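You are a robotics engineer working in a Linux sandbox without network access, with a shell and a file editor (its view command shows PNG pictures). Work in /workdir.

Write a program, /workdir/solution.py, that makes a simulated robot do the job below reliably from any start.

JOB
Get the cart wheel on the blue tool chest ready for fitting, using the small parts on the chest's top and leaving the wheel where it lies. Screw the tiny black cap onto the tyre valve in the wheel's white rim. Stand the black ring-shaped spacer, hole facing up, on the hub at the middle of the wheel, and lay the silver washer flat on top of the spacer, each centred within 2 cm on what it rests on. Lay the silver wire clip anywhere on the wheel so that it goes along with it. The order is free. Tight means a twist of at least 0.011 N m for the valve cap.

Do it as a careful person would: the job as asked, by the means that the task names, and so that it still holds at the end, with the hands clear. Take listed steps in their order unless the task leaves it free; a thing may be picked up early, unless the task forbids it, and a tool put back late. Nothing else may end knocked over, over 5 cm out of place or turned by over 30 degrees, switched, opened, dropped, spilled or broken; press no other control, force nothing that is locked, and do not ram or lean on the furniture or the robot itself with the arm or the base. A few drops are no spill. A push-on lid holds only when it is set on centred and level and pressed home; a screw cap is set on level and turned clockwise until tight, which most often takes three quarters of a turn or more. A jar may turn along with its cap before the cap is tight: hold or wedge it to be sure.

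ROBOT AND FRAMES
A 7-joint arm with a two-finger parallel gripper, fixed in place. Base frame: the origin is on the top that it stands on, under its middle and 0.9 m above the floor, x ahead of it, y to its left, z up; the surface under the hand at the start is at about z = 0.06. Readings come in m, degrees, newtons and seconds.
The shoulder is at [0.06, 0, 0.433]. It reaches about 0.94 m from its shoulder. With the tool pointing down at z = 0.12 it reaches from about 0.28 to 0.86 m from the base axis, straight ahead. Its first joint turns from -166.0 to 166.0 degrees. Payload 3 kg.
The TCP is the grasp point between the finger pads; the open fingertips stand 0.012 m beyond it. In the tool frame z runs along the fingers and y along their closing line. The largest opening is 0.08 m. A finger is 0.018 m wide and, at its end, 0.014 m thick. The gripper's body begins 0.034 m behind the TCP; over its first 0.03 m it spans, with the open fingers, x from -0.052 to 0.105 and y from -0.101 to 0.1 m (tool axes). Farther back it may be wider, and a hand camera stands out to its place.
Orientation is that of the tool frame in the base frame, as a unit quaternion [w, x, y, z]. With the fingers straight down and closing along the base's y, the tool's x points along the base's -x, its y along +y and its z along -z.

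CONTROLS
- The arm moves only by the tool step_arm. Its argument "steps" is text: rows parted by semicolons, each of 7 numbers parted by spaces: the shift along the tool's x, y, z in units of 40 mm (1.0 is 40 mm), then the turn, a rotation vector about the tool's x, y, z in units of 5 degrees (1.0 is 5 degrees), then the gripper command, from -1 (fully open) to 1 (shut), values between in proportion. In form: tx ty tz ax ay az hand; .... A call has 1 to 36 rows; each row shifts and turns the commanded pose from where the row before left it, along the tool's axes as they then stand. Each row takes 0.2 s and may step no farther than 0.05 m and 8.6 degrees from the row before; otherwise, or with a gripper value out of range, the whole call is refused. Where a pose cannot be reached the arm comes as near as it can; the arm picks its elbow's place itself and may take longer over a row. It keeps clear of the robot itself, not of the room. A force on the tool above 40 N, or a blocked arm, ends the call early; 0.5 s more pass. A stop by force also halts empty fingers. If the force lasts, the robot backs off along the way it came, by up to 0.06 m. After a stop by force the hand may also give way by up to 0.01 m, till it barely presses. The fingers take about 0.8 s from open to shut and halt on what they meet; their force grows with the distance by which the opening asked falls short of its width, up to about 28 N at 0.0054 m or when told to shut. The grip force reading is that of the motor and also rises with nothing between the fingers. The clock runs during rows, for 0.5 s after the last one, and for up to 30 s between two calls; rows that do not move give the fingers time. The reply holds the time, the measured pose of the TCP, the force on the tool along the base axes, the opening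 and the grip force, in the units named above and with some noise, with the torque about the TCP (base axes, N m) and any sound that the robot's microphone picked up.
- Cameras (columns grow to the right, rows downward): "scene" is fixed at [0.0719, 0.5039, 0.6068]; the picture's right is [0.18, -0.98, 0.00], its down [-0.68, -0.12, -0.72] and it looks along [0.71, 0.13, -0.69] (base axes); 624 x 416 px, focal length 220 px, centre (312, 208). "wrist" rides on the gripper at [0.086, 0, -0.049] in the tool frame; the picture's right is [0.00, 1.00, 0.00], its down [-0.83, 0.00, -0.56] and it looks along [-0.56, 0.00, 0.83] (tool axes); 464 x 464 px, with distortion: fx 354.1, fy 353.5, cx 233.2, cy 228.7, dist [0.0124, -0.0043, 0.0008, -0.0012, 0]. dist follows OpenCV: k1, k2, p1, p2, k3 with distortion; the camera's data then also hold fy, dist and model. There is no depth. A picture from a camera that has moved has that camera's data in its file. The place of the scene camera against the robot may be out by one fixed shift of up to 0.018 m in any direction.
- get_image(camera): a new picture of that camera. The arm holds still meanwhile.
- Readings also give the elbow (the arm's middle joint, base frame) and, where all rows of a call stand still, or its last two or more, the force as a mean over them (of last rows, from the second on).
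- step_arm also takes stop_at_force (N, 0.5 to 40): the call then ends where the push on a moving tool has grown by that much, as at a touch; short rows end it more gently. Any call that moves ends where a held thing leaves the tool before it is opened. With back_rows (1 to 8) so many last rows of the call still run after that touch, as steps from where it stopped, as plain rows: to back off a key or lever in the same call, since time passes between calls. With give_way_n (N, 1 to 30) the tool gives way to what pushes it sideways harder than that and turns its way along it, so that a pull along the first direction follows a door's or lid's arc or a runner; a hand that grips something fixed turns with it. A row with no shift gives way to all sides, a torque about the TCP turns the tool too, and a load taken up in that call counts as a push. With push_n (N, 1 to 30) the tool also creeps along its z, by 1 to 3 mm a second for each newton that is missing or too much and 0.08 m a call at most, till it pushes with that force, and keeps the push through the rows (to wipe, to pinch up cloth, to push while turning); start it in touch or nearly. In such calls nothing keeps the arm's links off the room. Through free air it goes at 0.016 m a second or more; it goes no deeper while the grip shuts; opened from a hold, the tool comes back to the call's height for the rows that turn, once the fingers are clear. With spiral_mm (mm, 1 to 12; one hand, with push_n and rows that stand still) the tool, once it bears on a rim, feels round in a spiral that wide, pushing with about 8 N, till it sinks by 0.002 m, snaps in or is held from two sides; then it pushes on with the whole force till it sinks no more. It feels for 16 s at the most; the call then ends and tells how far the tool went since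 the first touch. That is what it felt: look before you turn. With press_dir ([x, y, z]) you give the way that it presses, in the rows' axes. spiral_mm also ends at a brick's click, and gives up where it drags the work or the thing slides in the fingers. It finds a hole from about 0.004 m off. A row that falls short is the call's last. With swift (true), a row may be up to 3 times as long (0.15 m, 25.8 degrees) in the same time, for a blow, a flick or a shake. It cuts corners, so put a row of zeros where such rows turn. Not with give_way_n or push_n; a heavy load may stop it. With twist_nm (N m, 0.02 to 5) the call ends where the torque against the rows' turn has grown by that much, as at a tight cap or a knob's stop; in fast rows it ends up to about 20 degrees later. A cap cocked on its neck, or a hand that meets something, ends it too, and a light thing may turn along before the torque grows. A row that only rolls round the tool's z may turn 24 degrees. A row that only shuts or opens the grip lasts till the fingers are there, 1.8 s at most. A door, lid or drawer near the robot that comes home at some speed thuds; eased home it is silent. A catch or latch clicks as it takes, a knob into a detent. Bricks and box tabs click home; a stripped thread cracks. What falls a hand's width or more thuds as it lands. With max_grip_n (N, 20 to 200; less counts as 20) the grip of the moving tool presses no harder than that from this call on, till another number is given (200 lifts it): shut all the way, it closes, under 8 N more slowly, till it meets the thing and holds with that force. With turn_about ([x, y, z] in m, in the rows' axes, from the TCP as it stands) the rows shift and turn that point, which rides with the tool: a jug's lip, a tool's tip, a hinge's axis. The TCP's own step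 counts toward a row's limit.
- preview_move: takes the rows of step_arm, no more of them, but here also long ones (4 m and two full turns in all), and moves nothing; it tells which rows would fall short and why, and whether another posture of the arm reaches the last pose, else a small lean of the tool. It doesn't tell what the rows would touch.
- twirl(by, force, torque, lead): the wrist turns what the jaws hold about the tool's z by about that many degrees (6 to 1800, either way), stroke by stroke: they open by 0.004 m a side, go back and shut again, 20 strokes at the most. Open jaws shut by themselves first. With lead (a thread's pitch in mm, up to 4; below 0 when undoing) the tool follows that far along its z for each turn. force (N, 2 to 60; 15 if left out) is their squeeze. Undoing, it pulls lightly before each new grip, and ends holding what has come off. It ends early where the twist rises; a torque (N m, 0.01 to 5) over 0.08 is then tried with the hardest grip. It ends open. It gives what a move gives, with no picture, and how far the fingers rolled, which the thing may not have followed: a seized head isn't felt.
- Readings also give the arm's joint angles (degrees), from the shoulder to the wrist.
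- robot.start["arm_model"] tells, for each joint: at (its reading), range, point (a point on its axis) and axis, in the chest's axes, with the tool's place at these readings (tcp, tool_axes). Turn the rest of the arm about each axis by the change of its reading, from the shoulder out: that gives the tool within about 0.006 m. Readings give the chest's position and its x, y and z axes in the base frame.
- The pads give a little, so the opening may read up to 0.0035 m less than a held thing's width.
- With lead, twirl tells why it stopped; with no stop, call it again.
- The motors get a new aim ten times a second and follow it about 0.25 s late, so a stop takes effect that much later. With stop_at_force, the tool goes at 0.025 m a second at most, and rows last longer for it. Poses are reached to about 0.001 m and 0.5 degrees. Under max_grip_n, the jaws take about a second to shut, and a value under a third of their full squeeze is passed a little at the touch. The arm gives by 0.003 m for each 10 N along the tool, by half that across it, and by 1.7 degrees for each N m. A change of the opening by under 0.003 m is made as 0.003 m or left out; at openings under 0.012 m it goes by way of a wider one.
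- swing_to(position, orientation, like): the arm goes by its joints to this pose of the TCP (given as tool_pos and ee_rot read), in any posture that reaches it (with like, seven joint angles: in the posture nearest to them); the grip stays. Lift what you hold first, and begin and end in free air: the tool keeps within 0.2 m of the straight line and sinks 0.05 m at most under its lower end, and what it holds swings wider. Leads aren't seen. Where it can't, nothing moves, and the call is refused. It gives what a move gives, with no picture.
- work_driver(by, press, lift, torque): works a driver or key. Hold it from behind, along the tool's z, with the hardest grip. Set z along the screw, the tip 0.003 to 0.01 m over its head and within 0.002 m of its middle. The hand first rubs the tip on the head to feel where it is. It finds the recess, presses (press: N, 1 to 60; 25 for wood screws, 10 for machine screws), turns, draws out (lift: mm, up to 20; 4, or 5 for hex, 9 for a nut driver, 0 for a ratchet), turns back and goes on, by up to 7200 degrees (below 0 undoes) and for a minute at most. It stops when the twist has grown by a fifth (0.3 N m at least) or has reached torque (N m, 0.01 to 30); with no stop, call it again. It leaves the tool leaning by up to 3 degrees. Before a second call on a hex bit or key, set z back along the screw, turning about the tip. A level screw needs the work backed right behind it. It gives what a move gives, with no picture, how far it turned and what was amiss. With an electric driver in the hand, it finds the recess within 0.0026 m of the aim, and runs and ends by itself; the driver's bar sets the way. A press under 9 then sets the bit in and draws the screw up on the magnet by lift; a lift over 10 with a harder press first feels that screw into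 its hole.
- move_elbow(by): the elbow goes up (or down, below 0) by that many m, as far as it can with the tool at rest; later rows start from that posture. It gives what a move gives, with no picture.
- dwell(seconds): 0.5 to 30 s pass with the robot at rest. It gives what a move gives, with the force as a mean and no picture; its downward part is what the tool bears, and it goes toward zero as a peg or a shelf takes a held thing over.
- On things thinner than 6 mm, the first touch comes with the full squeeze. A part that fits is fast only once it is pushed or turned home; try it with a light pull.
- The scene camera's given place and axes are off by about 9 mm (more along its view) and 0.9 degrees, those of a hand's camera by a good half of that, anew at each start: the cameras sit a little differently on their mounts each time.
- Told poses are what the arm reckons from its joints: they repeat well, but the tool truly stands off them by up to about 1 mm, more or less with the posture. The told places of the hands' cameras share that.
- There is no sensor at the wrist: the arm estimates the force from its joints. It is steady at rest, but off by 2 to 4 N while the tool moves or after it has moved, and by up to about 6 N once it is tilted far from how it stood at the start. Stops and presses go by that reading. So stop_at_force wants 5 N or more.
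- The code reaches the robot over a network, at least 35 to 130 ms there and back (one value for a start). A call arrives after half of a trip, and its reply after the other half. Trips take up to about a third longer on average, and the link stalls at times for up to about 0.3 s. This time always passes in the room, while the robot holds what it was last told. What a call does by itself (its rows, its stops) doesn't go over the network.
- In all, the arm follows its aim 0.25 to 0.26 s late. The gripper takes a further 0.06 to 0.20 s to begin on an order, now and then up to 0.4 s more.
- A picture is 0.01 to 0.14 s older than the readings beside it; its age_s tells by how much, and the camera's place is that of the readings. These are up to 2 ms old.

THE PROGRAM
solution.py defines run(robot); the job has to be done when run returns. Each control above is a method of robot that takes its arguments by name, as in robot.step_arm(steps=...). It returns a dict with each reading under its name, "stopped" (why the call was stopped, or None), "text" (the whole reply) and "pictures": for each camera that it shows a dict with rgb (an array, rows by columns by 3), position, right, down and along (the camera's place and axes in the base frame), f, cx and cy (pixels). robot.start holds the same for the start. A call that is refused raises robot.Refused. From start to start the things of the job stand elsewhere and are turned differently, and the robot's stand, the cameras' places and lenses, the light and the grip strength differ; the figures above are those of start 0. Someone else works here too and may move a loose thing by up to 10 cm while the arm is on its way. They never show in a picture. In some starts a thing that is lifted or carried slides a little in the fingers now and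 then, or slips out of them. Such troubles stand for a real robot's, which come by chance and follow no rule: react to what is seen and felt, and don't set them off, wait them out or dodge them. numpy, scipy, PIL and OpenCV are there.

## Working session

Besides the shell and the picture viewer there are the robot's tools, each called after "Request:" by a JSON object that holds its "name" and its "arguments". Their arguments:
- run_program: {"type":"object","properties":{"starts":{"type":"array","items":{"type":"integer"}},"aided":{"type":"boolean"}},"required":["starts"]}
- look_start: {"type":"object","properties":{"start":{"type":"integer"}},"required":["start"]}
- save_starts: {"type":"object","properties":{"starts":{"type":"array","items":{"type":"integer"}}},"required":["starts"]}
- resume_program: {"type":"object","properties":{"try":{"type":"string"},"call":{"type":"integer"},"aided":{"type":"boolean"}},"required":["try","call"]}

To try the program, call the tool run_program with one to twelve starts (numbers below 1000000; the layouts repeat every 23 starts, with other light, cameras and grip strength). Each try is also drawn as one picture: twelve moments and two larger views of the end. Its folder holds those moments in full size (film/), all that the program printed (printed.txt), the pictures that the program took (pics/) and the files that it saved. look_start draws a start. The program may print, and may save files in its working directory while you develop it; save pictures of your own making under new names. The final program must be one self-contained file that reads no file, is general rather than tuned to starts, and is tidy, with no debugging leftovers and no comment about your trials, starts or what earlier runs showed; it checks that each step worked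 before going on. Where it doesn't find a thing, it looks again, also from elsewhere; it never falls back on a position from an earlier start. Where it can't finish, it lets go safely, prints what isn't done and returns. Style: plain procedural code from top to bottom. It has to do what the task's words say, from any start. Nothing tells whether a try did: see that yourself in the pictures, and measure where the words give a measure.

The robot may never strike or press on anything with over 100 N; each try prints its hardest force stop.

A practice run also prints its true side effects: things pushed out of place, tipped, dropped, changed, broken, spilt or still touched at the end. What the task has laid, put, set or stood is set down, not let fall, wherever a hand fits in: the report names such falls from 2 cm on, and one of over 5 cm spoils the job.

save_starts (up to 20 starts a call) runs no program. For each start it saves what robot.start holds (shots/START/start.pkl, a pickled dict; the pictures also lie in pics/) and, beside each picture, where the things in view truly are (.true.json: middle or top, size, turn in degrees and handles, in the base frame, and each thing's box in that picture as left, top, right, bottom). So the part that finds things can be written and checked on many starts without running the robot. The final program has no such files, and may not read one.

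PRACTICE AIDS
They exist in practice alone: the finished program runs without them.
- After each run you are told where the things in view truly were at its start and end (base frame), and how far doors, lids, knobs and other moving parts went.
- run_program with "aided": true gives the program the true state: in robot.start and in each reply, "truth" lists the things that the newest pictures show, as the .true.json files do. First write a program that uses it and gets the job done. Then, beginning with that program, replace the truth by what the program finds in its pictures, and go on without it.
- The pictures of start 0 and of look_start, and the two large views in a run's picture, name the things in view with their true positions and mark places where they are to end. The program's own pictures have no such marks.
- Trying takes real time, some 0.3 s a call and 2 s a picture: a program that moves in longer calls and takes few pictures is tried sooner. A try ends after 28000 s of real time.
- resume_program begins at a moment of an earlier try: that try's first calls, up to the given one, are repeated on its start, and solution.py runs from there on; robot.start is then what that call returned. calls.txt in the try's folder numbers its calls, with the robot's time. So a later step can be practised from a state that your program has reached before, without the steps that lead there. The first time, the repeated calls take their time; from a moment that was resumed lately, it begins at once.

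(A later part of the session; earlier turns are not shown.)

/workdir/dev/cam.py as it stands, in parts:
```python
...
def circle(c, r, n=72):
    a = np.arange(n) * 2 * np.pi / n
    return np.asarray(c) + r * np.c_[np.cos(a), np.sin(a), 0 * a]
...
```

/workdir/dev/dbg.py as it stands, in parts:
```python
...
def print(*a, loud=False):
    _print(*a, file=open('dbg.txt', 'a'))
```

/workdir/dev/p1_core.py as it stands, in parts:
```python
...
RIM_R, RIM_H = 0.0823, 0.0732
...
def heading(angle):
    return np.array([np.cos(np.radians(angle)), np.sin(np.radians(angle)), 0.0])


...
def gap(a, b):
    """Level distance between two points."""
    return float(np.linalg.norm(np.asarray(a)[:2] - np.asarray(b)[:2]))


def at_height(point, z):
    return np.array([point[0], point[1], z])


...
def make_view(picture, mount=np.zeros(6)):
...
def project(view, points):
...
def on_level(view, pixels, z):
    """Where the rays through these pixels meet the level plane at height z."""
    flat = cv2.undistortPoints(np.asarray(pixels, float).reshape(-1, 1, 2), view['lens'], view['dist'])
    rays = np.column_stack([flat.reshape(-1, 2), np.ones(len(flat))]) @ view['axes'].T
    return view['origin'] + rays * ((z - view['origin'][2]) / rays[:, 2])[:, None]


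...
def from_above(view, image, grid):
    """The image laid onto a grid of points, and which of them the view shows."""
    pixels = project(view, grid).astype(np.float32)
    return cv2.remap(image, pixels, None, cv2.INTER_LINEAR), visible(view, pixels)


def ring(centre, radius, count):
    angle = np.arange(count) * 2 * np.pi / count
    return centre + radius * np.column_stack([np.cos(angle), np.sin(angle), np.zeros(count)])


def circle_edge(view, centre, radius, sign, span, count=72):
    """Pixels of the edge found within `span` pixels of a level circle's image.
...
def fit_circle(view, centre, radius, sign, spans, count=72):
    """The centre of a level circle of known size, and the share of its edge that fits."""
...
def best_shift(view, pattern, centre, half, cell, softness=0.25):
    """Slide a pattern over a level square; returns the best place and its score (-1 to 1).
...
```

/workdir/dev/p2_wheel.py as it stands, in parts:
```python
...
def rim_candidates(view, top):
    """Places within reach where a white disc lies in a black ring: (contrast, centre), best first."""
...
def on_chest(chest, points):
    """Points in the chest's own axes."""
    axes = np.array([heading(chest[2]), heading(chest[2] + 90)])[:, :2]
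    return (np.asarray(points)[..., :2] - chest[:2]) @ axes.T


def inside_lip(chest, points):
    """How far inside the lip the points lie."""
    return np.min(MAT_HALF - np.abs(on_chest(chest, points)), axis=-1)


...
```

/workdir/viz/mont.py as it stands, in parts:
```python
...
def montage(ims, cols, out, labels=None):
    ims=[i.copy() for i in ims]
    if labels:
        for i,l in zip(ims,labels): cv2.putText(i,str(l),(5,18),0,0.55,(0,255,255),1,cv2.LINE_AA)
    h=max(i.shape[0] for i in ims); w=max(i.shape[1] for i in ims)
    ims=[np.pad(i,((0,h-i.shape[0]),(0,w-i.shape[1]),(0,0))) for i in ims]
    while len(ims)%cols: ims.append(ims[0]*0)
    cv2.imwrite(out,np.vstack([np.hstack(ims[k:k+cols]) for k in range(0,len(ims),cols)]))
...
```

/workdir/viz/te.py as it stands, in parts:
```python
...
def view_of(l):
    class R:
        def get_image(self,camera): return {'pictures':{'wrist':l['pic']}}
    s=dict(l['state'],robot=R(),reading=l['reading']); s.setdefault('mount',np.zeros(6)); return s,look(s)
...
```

```bash
cd /workdir && cat dev/p2_wheel.py
```

```text
# ---------------------------------------------------------------- the wheel

def rim_candidates(view, top):
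    """Places within reach where a white disc lies in a black ring: (contrast, centre), best first."""
    cell = 0.004
    grid = level_grid([0.2, 0.0, top + RIM_H + 0.005], 0.8, cell)
    image, seen = from_above(view, np.log(view['grey'] + 8), grid)
    image = np.where(seen, cv2.GaussianBlur(image, (0, 0), 1.2), np.nan)
    contrasts = []
    for angle in range(0, 360, 22):
        shifted = [np.roll(image, -np.round(r / cell * heading(angle)[1::-1]).astype(int), (0, 1))
                   for r in (0.035, 0.066, 0.100, 0.125)]
        contrasts.append((shifted[0] + shifted[1]) / 2 - np.maximum(shifted[2], shifted[3]))
    contrasts = np.sort(np.nan_to_num(contrasts, nan=0.0), axis=0)
    score = cv2.GaussianBlur(contrasts[2:9].mean(axis=0), (0, 0), 1.0)
    distance = np.linalg.norm(grid[..., :2] - SHOULDER[:2], axis=-1)
    peaks = (score == cv2.dilate(score, np.ones((31, 31), np.uint8))) & (score > 0.25)
    peaks &= (distance > 0.25) & (distance < 0.75)
    found = [(float(c), at_height(p, top + RIM_H)) for c, p in zip(score[peaks], grid[peaks])]
    return sorted(found, key=lambda item: -item[0])


def fit_rim(view, guess):
    """The rim's centre in a view that shows most of it, or None."""
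    near = [c for _, c in rim_candidates(view, guess[2] - RIM_H) if gap(c, guess) < 0.2]
    if not near:
        return None
    edge = (ring(np.zeros(3), RIM_R - 0.005, 48), ring(np.zeros(3), RIM_R + 0.005, 48))
    centre = best_shift(view, edge, near[0], 0.04, 0.003)[0]
    centre, share = fit_circle(view, centre, RIM_R, -1, (12, 8), 96)
    return centre if share > 0.5 else None


def find_wheel(s):
    """Bring the hand camera over the wheel and return the rim's centre and that view."""
    views = [make_view(picture) for picture in s['robot'].start['pictures'].values()]
    s['scene'] = make_view(s['robot'].start['pictures']['scene'])
    post = at_height(tool_pose(s)[0], 0.42)
    tried = []
    for turn in (0, -60, 60, 120, 180, None):
        found = [item for view in views for item in rim_candidates(view, NOMINAL_TOP)]
        found = [item for item in found if all(gap(item[1], place) > 0.08 for place in tried)]
        for contrast, place in sorted(found, key=lambda item: -item[0])[:2]:
            if contrast < 0.7 and turn is not None:
                break
            tried.append(place)
            for _ in range(2):
                yaw = azimuth(place)
                travel(s, camera_on(place, yaw, -25, 0.27), yaw, -25)
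                view = look(s)
                centre = fit_rim(view, place)
                if centre is None:
                    break
                if gap(centre, place) < 0.06:
                    return centre, view
                place = centre
        if turn is not None:
            travel(s, post, azimuth(post) + turn, 5)
            s['scene'] = make_view(s['robot'].get_image(camera='scene')['pictures']['scene'])
            views += [s['scene'], look(s)]
    raise Failed('the wheel was not found')


def adjust_mount(views, centre):
    """Solve for the camera's mounting error and the rim's centre from several views of the wheel."""
    unknown = np.r_[np.zeros(6), centre]
    circles = ((RIM_R, 0.0, -1, 120), (BORE_R, HUB_H - RIM_H, 1, 36))
    for span in (30, 12, 5, 3):
        edges = [(view, radius, rise, circle_edge(remount(view, unknown[:6]), unknown[6:] + rise * UP,
                                                  radius, sign, span, count))
                 for view in views for radius, rise, sign, count in circles[:1 if span > 12 else 2]]

        def misfit(u):
            return np.concatenate([u[:6] * [0.05, 0.05, 0.05, 0.02, 0.02, 0.02]] + [
                np.linalg.norm(on_level(remount(view, u[:6]), edge, u[8] + rise)[:, :2] - u[6:8], axis=1) - radius
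                for view, radius, rise, edge in edges if len(edge)])
        fit = least_squares(misfit, unknown, loss='cauchy', f_scale=0.0001 * span, x_scale=0.001)
        unknown = fit.x
    return unknown[:6], unknown[6:], np.sum(np.abs(fit.fun) < 0.0007) / (156 * len(views))


def valve_bearing(views, wheel):
    """The direction from the hub to the valve's black stem, and how clearly it stands out."""
    angles = np.arange(0, 360, 0.25)
    contrasts = []
    for view in views:
        feet = ring(wheel, VALVE_OFFSET, len(angles))
        aside = np.cross(feet - view['origin'], UP)
        aside /= np.linalg.norm(aside, axis=1, keepdims=True)
        stem = feet[:, None] + np.array([0.056, 0.058, 0.060, 0.062])[:, None] * UP
        levels = []
        for offset in (-0.0060, -0.0028, 0.0, 0.0028, 0.0060):
            pixels = project(view, stem + offset * aside[:, None])
            level = np.log(sample(view['grey'], pixels) + 15).mean(axis=1)
            levels.append(np.where(visible(view, pixels).all(axis=1), level, np.nan))
        contrast = np.minimum(levels[0], levels[4]) - np.max(levels[1:4], axis=0)
        contrasts.append(np.nan_to_num(contrast).clip(0))
    score = gaussian_filter1d(np.mean(contrasts, axis=0), 4, mode='wrap')
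    return angles[score.argmax()], score.max()


def measure_wheel(s):
    """Find the wheel and its valve, and calibrate the hand camera on it."""
    for _ in range(3):
        centre, view = find_wheel(s)
        views = []
        for turn, tilt, distance in ((0, -34, 0.22), (-60, 0, 0.19), (0, 0, 0.18), (90, 0, 0.19),
                                     (180, 0, 0.18), (180, -15, 0.25)):
            yaw = azimuth(centre) + turn
            travel(s, camera_on(centre, yaw, tilt, distance), yaw, tilt)
            views.append(look(s))
        mount, centre, share = adjust_mount(views, centre)
        wheel = centre - RIM_H * UP
        angle, contrast = valve_bearing([remount(view, mount) for view in views], wheel)
        if share > 0.6 and contrast > 0.3:
            s.update(mount=mount, wheel=wheel, top=wheel[2], valve_angle=angle)
            print('CAL', mount, wheel, share, angle, contrast)  # DEBUG
            return [remount(view, mount) for view in views]
    raise Failed('the wheel could not be measured')


# ---------------------------------------------------------------- the chest

def blue_ridges(view, grid, cell):
    """How much bluer than its surroundings each point of the grid is."""
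    blue = np.log((view['rgb'][..., 2] + 12) / (view['rgb'][..., 0] + 12))
    image, seen = from_above(view, cv2.GaussianBlur(blue, (0, 0), 0.8), grid)
    size = 2 * int(0.02 / cell) + 1
    ridge = cv2.morphologyEx(image, cv2.MORPH_TOPHAT, np.ones((size, size), np.uint8))
    return np.clip(ridge - 0.08, 0.0, 0.3) * seen, seen


def lip_points(chest, count=160):
    """Points along the middle of the chest's lip; chest is (x, y, heading)."""
    along = np.linspace(-1, 1, count // 4)
    one = np.ones_like(along)
    square = np.vstack([np.c_[along, one], np.c_[along, -one], np.c_[one, along], np.c_[-one, along]])
    axes = np.array([heading(chest[2]), heading(chest[2] + 90)])[:, :2]
    return chest[:2] + square * (MAT_HALF + LIP_W / 2) @ axes


def on_chest(chest, points):
    """Points in the chest's own axes."""
    axes = np.array([heading(chest[2]), heading(chest[2] + 90)])[:, :2]
    return (np.asarray(points)[..., :2] - chest[:2]) @ axes.T


def inside_lip(chest, points):
    """How far inside the lip the points lie."""
    return np.min(MAT_HALF - np.abs(on_chest(chest, points)), axis=-1)


def fit_chest(s, views, guess=None):
    """Fit the rectangle of the blue lip around the wheel; returns (x, y, heading) and its support."""
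    cell, half = (0.005 if guess is None else 0.002), 0.75
    grid = level_grid(s['wheel'] + 0.7 * LIP_H * UP, half, cell)
    maps = [blue_ridges(view, grid, cell) for view in views]
    ridge = sum(m[0] for m in maps) / np.maximum(sum(m[1].astype(np.float32) for m in maps), 1)
    if guess is None:
        stages = [(0.012, (0.27, 0.15), 0.01, 90, 3), (0.006, (0.02, 0.02), 0.004, 3, 1)]
        guess = np.r_[s['wheel'][:2], 0.0]
    else:
        stages = [(0.006, (0.048, 0.048), 0.006, 4, 1), (0.003, (0.006, 0.006), 0.001, 1, 0.2)]
    for blur, spans, step, swing, swing_step in stages:
        smooth = cv2.GaussianBlur(ridge, (0, 0), blur / cell)
        shifts = np.stack(np.meshgrid(*[np.arange(-d, d + step / 2, step) for d in spans]), -1).reshape(-1, 2)
        options = []
        for angle in guess[2] + np.arange(-swing, swing + swing_step / 2, swing_step):
            centres = guess[:2] + shifts @ np.array([heading(angle), heading(angle + 90)])[:, :2]
            points = centres[:, None] + lip_points(np.array([0.0, 0.0, angle]))
            support = sample(smooth, (points - grid[0, 0, :2]) / cell).mean(axis=1)
            options.append((support.max(), np.r_[centres[support.argmax()], angle]))
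        support, guess = max(options, key=lambda option: option[0])
    if on_chest(guess, s['wheel'])[0] > 0:
        guess[2] += 180.0
    return guess, support
```

```bash
cd /workdir && cat dev/p3_parts.py dev/dbg.py dev/c1.py viz/te.py viz/mont.py viz/ta.py; nproc; free -g
```

```text
# ---------------------------------------------------------------- the small parts

def arc(radius, z, angles):
    angles = np.radians(angles)
    return np.column_stack([radius * np.cos(angles), radius * np.sin(angles), z + 0 * angles])


def clip_wire(angle, flip, count=40):
    """Points along the clip's wire and the level normals there."""
    lengths = np.r_[0, np.cumsum(np.linalg.norm(np.diff(CLIP_WIRE, axis=0), axis=1))]
    along = np.linspace(0.001, lengths[-1] - 0.001, count)
    wire = np.column_stack([np.interp(along, lengths, CLIP_WIRE[:, k]) for k in (0, 1)]) * [1, flip]
    wire = wire @ np.array([heading(angle), heading(angle + 90)])
    normal = np.cross(np.gradient(wire, axis=0), UP)
    return wire, normal / np.linalg.norm(normal, axis=1, keepdims=True)


def part_pattern(view, part, blur):
    """Light and dark points on either side of a part's edges, `blur` metres from them."""
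    kind = part['kind']
    radius, height = RADIUS[kind], HEIGHT[kind]
    sight = view['origin'] - part['pos']
    eye = bearing(sight)
    around, near = np.arange(0, 360, 15), eye + np.linspace(-70, 70, 9)
    if kind == 'clip':
        wire, normal = clip_wire(part['angle'], part['flip'])
        wire = wire + height / 2 * UP
        return (np.vstack([wire, wire]),
                np.vstack([wire + side * (height / 2 + 1.3 * blur) * normal for side in (-1, 1)]))
    hole = (arc(HOLE_R + blur, height, around), arc(HOLE_R - blur, height, around))
    if kind == 'washer':
        pairs = [hole, (arc(radius - blur, height, around), arc(radius + blur, height / 2, around))]
        return tuple(np.vstack(points) for points in zip(*pairs))
    levels = np.repeat(np.linspace(0.05, 0.7, 5) * height, 2)
    flanks = eye + np.tile([-90, 90], 5)
    pairs = [(arc(radius + blur, levels, flanks), arc(radius - blur, levels, flanks)),
             (arc(radius + 1.3 * blur, 0.0, near), arc(radius - 1.3 * blur, 0.0, near))]
    if kind == 'spacer':
        pairs += [hole, (arc(radius - blur, height, near), arc(radius + blur, height, near))]
    else:
        far = eye + np.linspace(90, 270, 6)
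        pairs += [(arc(0.004 - blur, height, near), arc(radius + blur, 0.85 * height, near)),
                  (arc(0.004 - blur, height, far), arc(0.004 + blur, height, far))]
    return tuple(np.vstack(points) for points in zip(*pairs))


def match_part(view, kind, place, half):
    """The best fit of a kind of part within `half` metres of a place on a level surface."""
    pixel = np.linalg.norm(view['origin'] - place) / view['lens'][0, 0]
    blur = max(1.6 * pixel, 0.0007)
    part = {'kind': kind, 'pos': place, 'angle': 0.0, 'flip': 1}
    if kind == 'clip':
        poses = [[(a, f) for a in range(0, 360, 12) for f in (-1, 1)], range(-9, 10, 3), range(-2, 3)]
        for options, span, cell in zip(poses, (half, 0.003, 0.001), (0.002, 0.00075, 0.00033)):
            fits = []
            for option in options:
                angle, flip = option if isinstance(option, tuple) else (part['angle'] + option, part['flip'])
                trial = dict(part, angle=angle, flip=flip)
                pos, score = best_shift(view, part_pattern(view, trial, max(blur, cell)), part['pos'], span, cell, 0.6)
                fits.append(dict(trial, pos=pos, score=score))
            part = max(fits, key=lambda fit: fit['score'])
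        return part
    coarse = max(blur, 0.0012)
    part['pos'], _ = best_shift(view, part_pattern(view, part, coarse), place, half, coarse)
    pattern = part_pattern(view, part, blur)
    part['pos'], _ = best_shift(view, pattern, part['pos'], 1.5 * coarse, blur / 3, 0.7)
    part['score'] = best_shift(view, pattern, part['pos'], 0.0, 1.0, 0.4 if kind == 'washer' else 0.25)[1]
    return part


def mat_in_view(s, view, points):
    """Which points on the chest's mat are not hidden by the wheel or the fingers."""
    clear = visible(view, project(view, points)) & (inside_lip(s['chest'], points) > 0.003)
    sight = view['origin'] - points
    for z, radius in ((0.0, 0.135), (0.02, 0.168), (0.045, 0.17), (0.07, 0.166), (TYRE_H, 0.14)):
        crossing = points + sight * z / sight[..., 2:]
        clear &= np.linalg.norm((crossing - s['wheel'])[..., :2], axis=-1) > radius
    return clear


def spots(s, view, sign, most=8):
    """Places on the mat that are lighter (sign 1) or darker (-1) than their surroundings."""
    cell = 0.0015
    grid = level_grid(at_height(s['chest'], s['top']), 0.41, cell)
    tone = from_above(view, view['tone'], grid)[0]
    clear = mat_in_view(s, view, grid) & (inside_lip(s['chest'], grid) > 0.008)
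    ground = cv2.medianBlur((tone * 40).astype(np.uint8), 41) / 40.0
    excess = np.clip(sign * (tone - ground), 0.0, 1.0) * clear
    strength = cv2.GaussianBlur(excess, (0, 0), (0.009 if sign > 0 else 0.003) / cell)
    peaks = (strength == cv2.dilate(strength, np.ones((15, 15), np.uint8))) & (strength > 0.07) & clear
    return grid[peaks][np.argsort(-strength[peaks])[:most]]


import pickle
np.set_printoptions(precision=4, suppress=True, linewidth=160)
LOG = []
_look = look
def look(s, tag=None):
    import sys
    r = s['robot'].get_image(camera='wrist')
    class One:
        def get_image(self, camera): return r
    view = _look(dict(s, robot=One()))
    for t in r.get('truth', []): s.setdefault('truth', {})[t['name']] = t
    LOG.append(dict(tag=tag or sys._getframe(1).f_code.co_name, pic=r['pictures']['wrist'], truth=r.get('truth', []),
                    reading={k: v for k, v in s['reading'].items() if k not in ('pictures', 'truth')},
                    state={k: (v.copy() if hasattr(v, 'copy') else v) for k, v in s.items() if k in ('mount', 'wheel', 'top', 'chest', 'valve_angle', 'parts')}))
    return view
_print = print
def print(*a, loud=False):
    _print(*a, file=open('dbg.txt', 'a'))
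def travel(s, pos, yaw, tilt=0.0):
    r = move(s, pos, yaw, tilt)
    if r: print('STOP', r); raise Failed(r)
def run(robot):
    s = {'robot': robot, 'reading': robot.start, 'aim': None, 'opening': 0.08, 'mount': np.zeros(6), 'top': NOMINAL_TOP}
    for t in robot.start['truth']: s.setdefault('truth', {})[t['name']] = t
    try:
        views = measure_wheel(s)
        s['chest'], sup = fit_chest(s, [s['scene']] + views); print('chest', s['chest'], sup)
        c = s['chest']; views = []
        for a, b in ((0.08, -0.1), (0.08, 0.1), (0.22, 0.1), (0.22, -0.1)):
            p = at_height(c[:2] + a * heading(c[2])[:2] + b * heading(c[2] + 90)[:2], s['top'])
            yaw = azimuth(p); q = camera_on(p, yaw, -5, 0.30)
            travel(s, q, yaw, -5); views.append(look(s, 'survey'))
        s['chest'], sup = fit_chest(s, views, c); print('chest', s['chest'], sup)
        for name in ('valve cap', 'axle clip', 'wheel spacer', 'axle washer'):
            if name not in s['truth']: print('no', name); continue
            p = np.array(s['truth'][name]['centre']); yaw = azimuth(p) + 180
            s['opening'] = 0.045
            for tilt in range(0, -40, -4):
                if reach_left(p + 0.13 * UP, attitude(yaw, tilt)) > 0.004 and reach_left(p + 0.01 * UP, attitude(yaw, tilt)) > 0.004: break
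            for h in (0.12, 0.045):
                travel(s, p + h * UP, yaw, tilt); look(s, name)
                if gap(s['truth'][name]['centre'], p) > 0.01: print('MOVED', name, h, s['reading']['time_s']); break
            travel(s, p + 0.13 * UP, yaw, tilt)
    finally:
        pickle.dump(LOG, open('log.pkl', 'wb'))
for f in ('p1_core','p2_wheel','p3_parts'): exec(open(f'dev/{f}.py').read())
import pickle, glob, sys, time
from collections import defaultdict
NAME={'valve cap':'cap','wheel spacer':'spacer','axle washer':'washer','axle clip':'clip'}
def view_of(l):
    class R:
        def get_image(self,camera): return {'pictures':{'wrist':l['pic']}}
    s=dict(l['state'],robot=R(),reading=l['reading']); s.setdefault('mount',np.zeros(6)); return s,look(s)
if __name__=='__main__':
  true=defaultdict(list); false=defaultdict(list); t0=time.time(); n=0
  for d in sorted(glob.glob('runs/01[34]_*')):
    L=pickle.load(open(d+'/log.pkl','rb')); T={}
    for l in L:
        for t in l['truth']:
            if t['name'] in NAME: T[NAME[t['name']]]=t
    for i,l in enumerate(L):
        if l['tag']=='find_wheel':
            s,v=view_of(l); w=[t for t in l['truth'] if t['name']=='cart wheel']
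            if w and fit_rim(v,at_height(w[0]['centre'],.1332)) is None: print('norim',d,i)
        if 'chest' not in l['state']: continue
        s,v=view_of(l); s['chest']=L[-1]['state']['chest']; n+=1
        best={}
        for sign,kinds in ((1,('washer','clip')),(-1,('cap','spacer'))):
            for p in spots(s,v,sign,3 if sign>0 else 8):
                for k in kinds:
                    m=match_part(v,k,p,0.02 if k!='cap' else 0.012)
                    if k in T and gap(m['pos'],T[k]['centre'])<0.007: best[k]=max(best.get(k,(-1,)),(round(m['score'],2),round(1000*gap(m['pos'],T[k]['centre']),1),d[-2:],i))
                    else: false[k].append((round(m['score'],2),d[-2:],i,min((round(gap(m['pos'],t['centre'])*1000),kk) for kk,t in T.items())))
        for k,t in T.items():
            if mat_in_view(s,v,ring(at_height(t['centre'],.06),RADIUS[k]+.008,8)).all() and mat_in_view(s,v,at_height(t['centre'],.06+HEIGHT[k])[None]).all(): true[k].append(best.get(k,(0,0,d[-2:],i)))
  print('s/view',(time.time()-t0)/n)
  for k in true:
    print(k,len(true[k]),'median',np.median([t[0] for t in true[k]]),'err',np.percentile([t[1] for t in true[k]],[50,90,100]),'\n  low',[tuple(map(str,t)) for t in sorted(true[k])[:6]],'\n  false',[tuple(map(str,t)) for t in sorted(false[k])[::-1][:6]])
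import sys, pickle, numpy as np, cv2
def montage(ims, cols, out, labels=None):
    ims=[i.copy() for i in ims]
    if labels:
        for i,l in zip(ims,labels): cv2.putText(i,str(l),(5,18),0,0.55,(0,255,255),1,cv2.LINE_AA)
    h=max(i.shape[0] for i in ims); w=max(i.shape[1] for i in ims)
    ims=[np.pad(i,((0,h-i.shape[0]),(0,w-i.shape[1]),(0,0))) for i in ims]
    while len(ims)%cols: ims.append(ims[0]*0)
    cv2.imwrite(out,np.vstack([np.hstack(ims[k:k+cols]) for k in range(0,len(ims),cols)]))
if __name__=='__main__':
    L=pickle.load(open(sys.argv[1]+'/log.pkl','rb'))
    a,b=int(sys.argv[2]),int(sys.argv[3]); cols=int(sys.argv[4]) if len(sys.argv)>4 else 4
    gam=float(sys.argv[5]) if len(sys.argv)>5 else 1
    L2=L[a:b]
    montage([((l['pic']['rgb'][:,:,::-1]/255.)**gam*255).astype(np.uint8) for l in L2],cols,'viz/m.png',['%d %s'%(a+i,l['tag']) for i,l in enumerate(L2)])
    print(len(L))
exec(open('dev/p1_core.py').read()); exec(open('dev/p2_wheel.py').read())
import pickle, json, glob, time
for k in sorted(int(f.split('/')[1]) for f in glob.glob('shots/*/start.pkl')):
    d=pickle.load(open(f'shots/{k}/start.pkl','rb'))
    th={t['name']:t for c in ('scene','wrist') for t in json.load(open(f'shots/{k}/pics/000_{c}.true.json'))['things']}
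    w=th['cart wheel']['centre']; t=time.time()
    print(k,[[(round(c,2),round(gap(p,w)*1000)) for c,p in rim_candidates(make_view(d['pictures'][cam]),0.06)[:3]] for cam in ('scene','wrist')],round(time.time()-t,2))
2
               total        used        free      shared  buff/cache   available
Mem:               3           0           3           0           0           3
Swap:              0           0           0
```

View /workdir/start0/pics/000_scene.png

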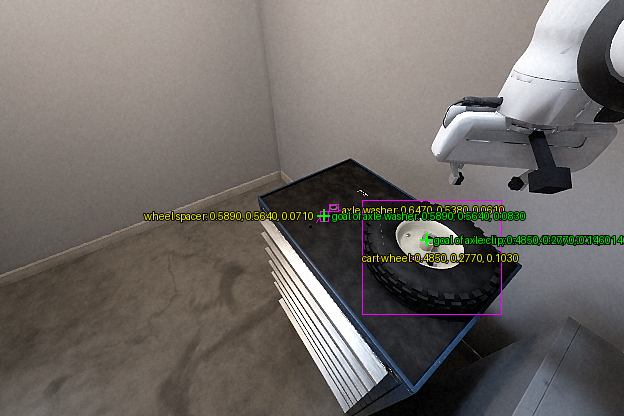

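```bash
cd /workdir && ls runs && python viz/mont.py runs/014_start30 7 19 4 0.7
```

```text
002_start1
004_start13
005_start13
006_start13
007_start13
008_start13
009_start13
010_start2
011_start13
012_start13
013_start1
013_start25
014_start23
014_start26
014_start27
014_start28
014_start30
014_start31
014_start33
014_start34
014_start35
014_start37
014_start43
014_start45
19
```

View /workdir/viz/m.png

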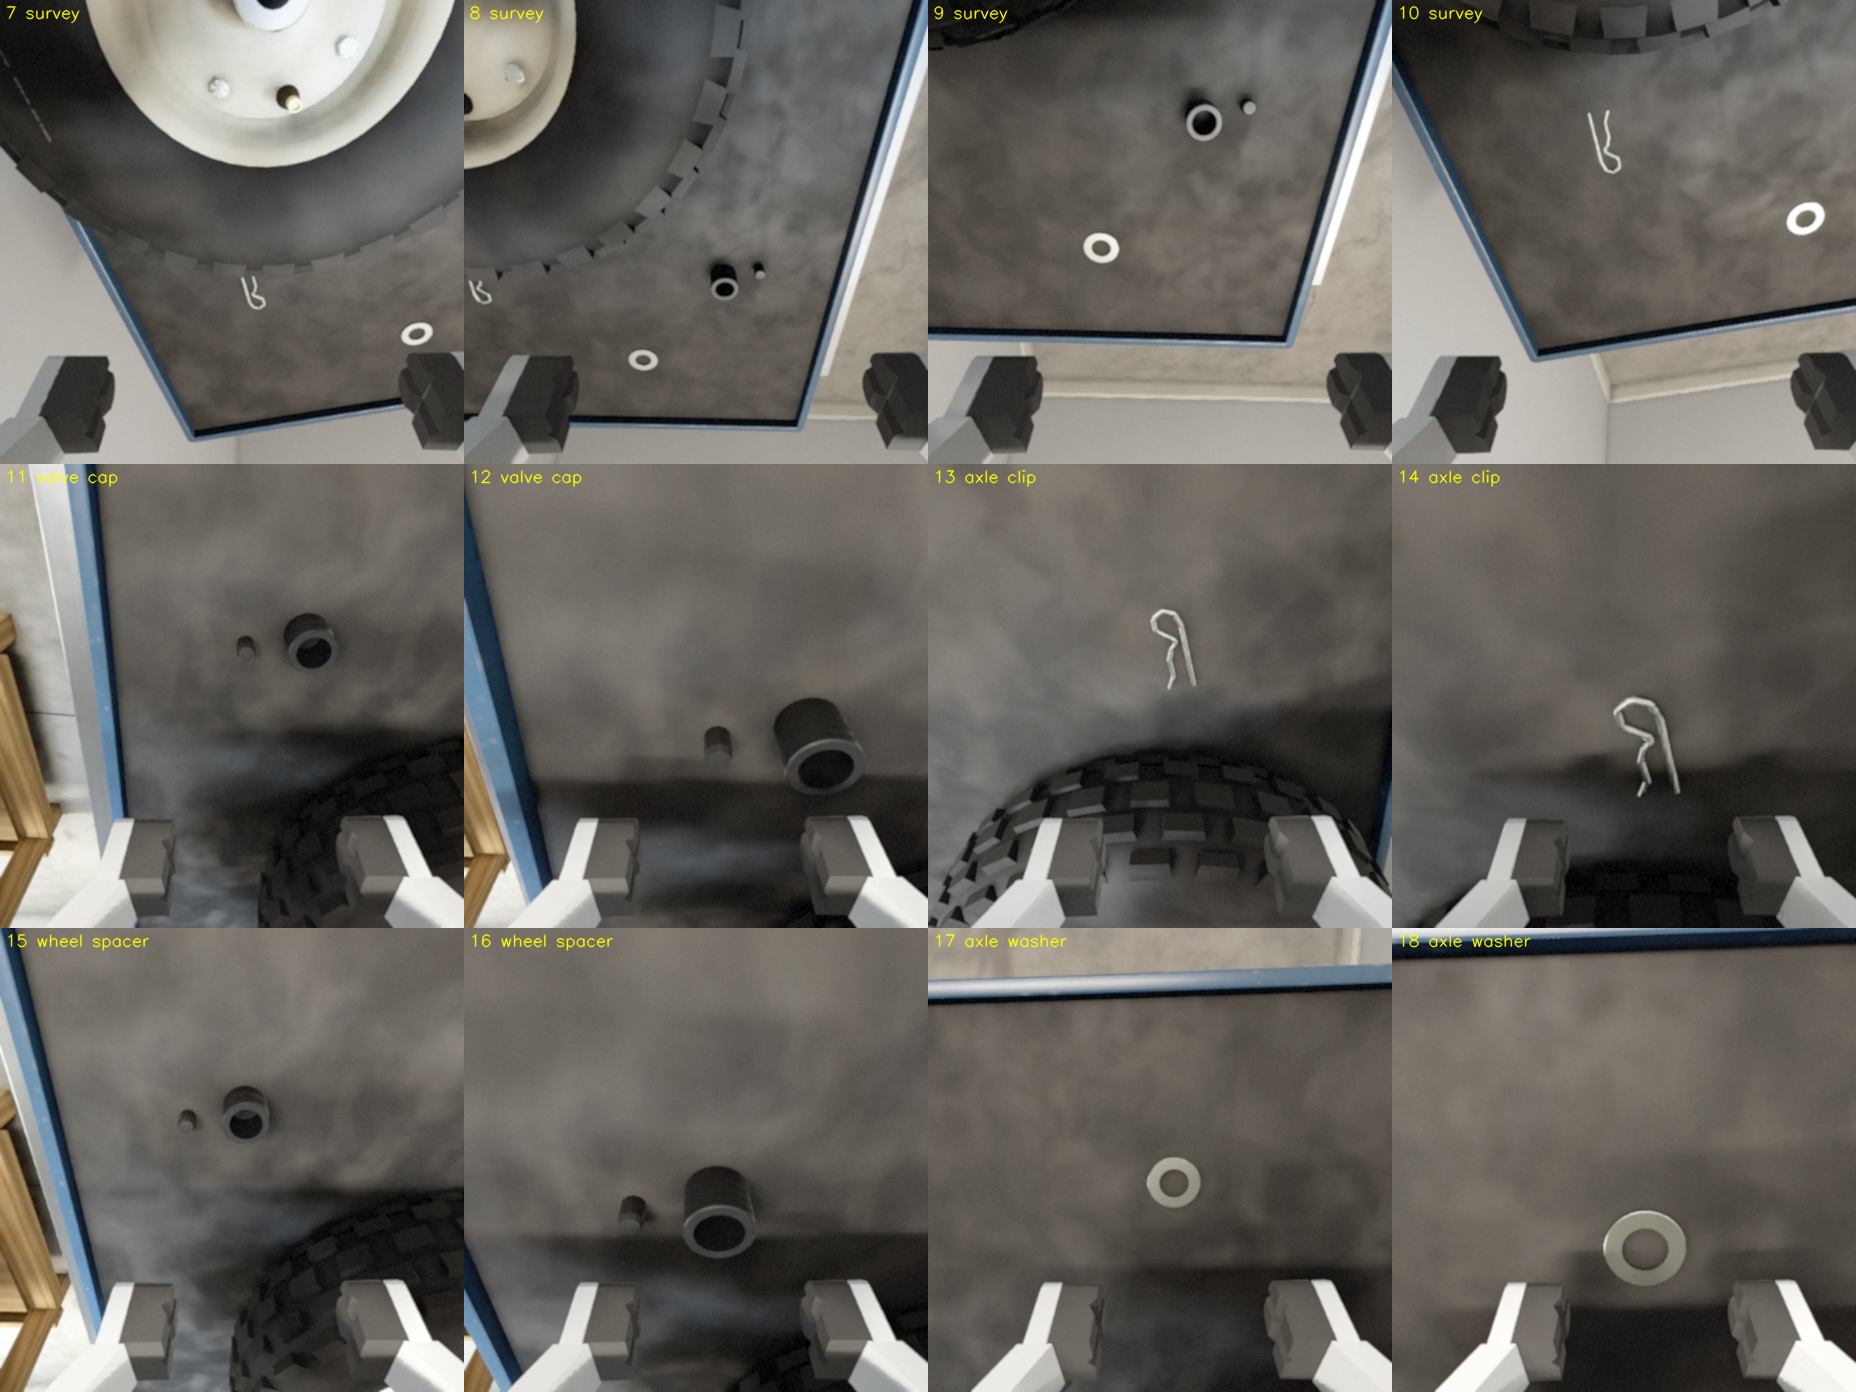

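```bash
cd /workdir && cat > viz/tf.py <<'E'
exec(open('viz/te.py').read().split("if __name__")[0])
sys.path.insert(0,'viz'); from mont import montage
ims=[];labs=[]
for d in sorted(glob.glob('runs/01[34]_*')):
    L=pickle.load(open(d+'/log.pkl','rb'))
    for i,l in enumerate(L):
        if l['tag']!='find_wheel': continue
        w=[t for t in l['truth'] if t['name']=='cart wheel']
        if not w: continue
        s,v=view_of(l); g=at_height(w[0]['centre'],.1332)
        near=[(c,p) for c,p in rim_candidates(v,.06) if gap(p,g)<.2]
        if not near: print(d,i,'no cand'); continue
        edge = (ring(np.zeros(3), RIM_R - 0.005, 48), ring(np.zeros(3), RIM_R + 0.005, 48))
        c1,sc=best_shift(v, edge, near[0][1], 0.04, 0.003)
        c2,share=fit_circle(v,c1,RIM_R,-1,(12,8),96)
        e=circle_edge(v,c2,RIM_R,-1,12,96); P=on_level(v,e,c2[2]); r=np.linalg.norm((P-c2)[:,:2],axis=1)
        print(d,i,round(near[0][0],2),[round(1000*gap(x,g)) for x in (near[0][1],c1,c2)],round(sc,2),round(share,2),len(e),np.percentile(r,[10,50,90]).round(4))
        if share<0.6:
            im=l['pic']['rgb'][:,:,::-1].copy()
            for p in e: cv2.circle(im,tuple(p.round().astype(int)),1,(0,0,255),-1)
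            for p in project(v,ring(c2,RIM_R,96)): cv2.circle(im,tuple(p.round().astype(int)),1,(0,255,0),-1)
            ims.append(im);labs.append(d[-2:]+' %d'%i)
montage(ims,4,'viz/m.png',labs)
E
python viz/tf.py; for r in 27 28 33; do tail -3 runs/014_start$r/printed.txt; done
```

```text
runs/013_start1 0 no cand
runs/013_start1 1 1.01 [16, 4, 3] 1.0 1.0 96 [0.0811 0.0812 0.0813]
runs/013_start25 0 1.03 [22, 9, 9] 1.0 1.0 96 [0.0836 0.0837 0.0838]
runs/014_start23 0 0.97 [18, 2, 2] 1.0 1.0 96 [0.0812 0.0813 0.0814]
runs/014_start26 0 1.05 [13, 2, 2] 1.0 1.0 96 [0.0822 0.0823 0.0824]
runs/014_start27 0 0.99 [21, 4, 10] 0.99 0.45 88 [0.0742 0.0787 0.0827]
runs/014_start27 1 0.44 [11, 11, 8] 0.83 0.57 77 [0.078  0.0806 0.0824]
runs/014_start27 2 no cand
runs/014_start27 3 0.83 [10, 8, 10] 1.0 0.59 96 [0.0777 0.0798 0.0819]
runs/014_start27 4 0.94 [11, 5, 4] 1.0 0.55 96 [0.0771 0.0795 0.082 ]
runs/014_start27 5 0.42 [21, 5, 2] 0.67 0.52 63 [0.0785 0.081  0.0828]
runs/014_start27 6 no cand
runs/014_start27 7 no cand
runs/014_start28 0 1.03 [23, 6, 8] 1.0 0.6 96 [0.0776 0.0797 0.0819]
runs/014_start28 1 1.0 [24, 6, 8] 1.0 0.59 96 [0.0776 0.0797 0.082 ]
runs/014_start28 2 0.85 [9, 5, 3] 1.0 0.64 96 [0.0777 0.0801 0.0819]
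runs/014_start28 3 1.0 [14, 6, 9] 1.0 0.59 96 [0.0775 0.08   0.0819]
runs/014_start28 4 no cand
runs/014_start28 5 no cand
runs/014_start28 6 no cand
runs/014_start28 7 no cand
runs/014_start30 0 0.9 [9, 7, 7] 1.0 1.0 96 [0.0832 0.0833 0.0834]
runs/014_start31 0 0.98 [17, 2, 2] 1.0 1.0 96 [0.0816 0.0817 0.0817]
runs/014_start33 0 no cand
runs/014_start33 1 1.06 [10, 7, 5] 0.77 0.45 96 [0.0819 0.0863 0.0914]
runs/014_start33 2 no cand
runs/014_start33 3 no cand
runs/014_start33 4 no cand
runs/014_start33 5 no cand
runs/014_start33 6 no cand
runs/014_start33 7 no cand
runs/014_start34 0 0.9 [18, 3, 3] 1.0 1.0 96 [0.0806 0.0808 0.0809]
runs/014_start35 0 0.92 [6, 9, 9] 1.0 1.0 96 [0.0837 0.0839 0.084 ]
runs/014_start37 0 1.11 [11, 3, 4] 1.0 0.68 96 [0.0829 0.0845 0.0863]
runs/014_start43 0 1.02 [16, 2, 2] 1.0 1.0 96 [0.0818 0.0819 0.082 ]
runs/014_start45 0 0.99 [18, 4, 3] 1.0 1.0 96 [0.0818 0.0819 0.0821]
  File "solution.py", line 309, in find_wheel
    raise Failed('the wheel was not found')
<run_path>.Failed: the wheel was not found
  File "solution.py", line 309, in find_wheel
    raise Failed('the wheel was not found')
<run_path>.Failed: the wheel was not found
  File "solution.py", line 309, in find_wheel
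    raise Failed('the wheel was not found')
<run_path>.Failed: the wheel was not found
```

```bash
cd /workdir && cat > viz/tg.py <<'E'
exec(open('viz/te.py').read().split("if __name__")[0])
sys.path.insert(0,'viz'); from mont import montage
ims=[];labs=[]
for d in sorted(glob.glob('runs/01[34]_*')):
    L=pickle.load(open(d+'/log.pkl','rb'))
    if 'chest' not in L[-1]['state']: continue
    c=L[-1]['state']['chest']; k=int(d.split('start')[1])%23
    v=make_view(pickle.load(open(f'shots/{k}/start.pkl','rb'))['pictures']['scene'])
    t=np.arange(-1.0,1.0,0.005); X,Y=np.meshgrid(t,t)
    g=np.array([c[0],c[1],-0.9])+X[...,None]*heading(c[2])+Y[...,None]*heading(c[2]+90)
    im=np.zeros((400,400,3),np.float32)
    for vv in [view_of(l)[1] for l in L if l['tag'] in('survey','measure_wheel')][::-1]:
        a,seen=from_above(vv,vv['rgb'],g)
        sight=vv['origin']-g; cr=g+sight*(0.96/sight[...,2:]); 
        ok=seen&(inside_lip(c,cr)<-0.03)&(im.sum(2)==0)
        im[ok]=a[ok]
    a,seen=from_above(v,v['rgb'],g); ok=seen&(im.sum(2)==0); im[ok]=a[ok]
    im=im[:,:,::-1].astype(np.uint8).copy()
    cv2.rectangle(im,(200-66,200-44),(200+66,200+44),(0,255,0),1)
    b=on_chest(c,np.zeros(3)); cv2.circle(im,(int(200+b[0]*200),int(200+b[1]*200)),5,(0,0,255),-1)
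    ims.append(im);labs.append(d[-2:]+' %d'%c[2]); print(d,c.round(3),on_chest(c,L[-1]['state']['wheel']).round(3),b.round(3))
montage(ims,4,'viz/m.png',labs)
E
python viz/tg.py
```

```text
runs/013_start1 [ 0.598 -0.111 -0.   ] [-0.112  0.063] [-0.598  0.111]
runs/013_start25 [ 0.499  0.413 44.8  ] [-0.085 -0.   ] [-0.644  0.059]
runs/014_start23 [ 0.567  0.401 45.   ] [-0.146 -0.03 ] [-0.684  0.117]
runs/014_start26 [ 0.502  0.415 45.   ] [-0.132 -0.02 ] [-0.648  0.061]
runs/014_start30 [ 0.538  0.378 45.8  ] [-0.081 -0.045] [-0.646  0.122]
runs/014_start31 [ 0.536  0.379 45.4  ] [-0.178 -0.057] [-0.646  0.115]
runs/014_start34 [ 0.538  0.38  45.   ] [-0.163  0.029] [-0.649  0.112]
runs/014_start35 [ 0.499  0.416 45.   ] [-0.087  0.   ] [-0.647  0.059]
runs/014_start37 [  0.417  -0.502 -45.   ] [-0.17  -0.024] [-0.649  0.06 ]
runs/014_start43 [  0.344  -0.502 -44.6  ] [-0.128 -0.018] [-0.597  0.116]
runs/014_start45 [ 0.534  0.377 45.   ] [-0.085  0.001] [-0.645  0.111]
```

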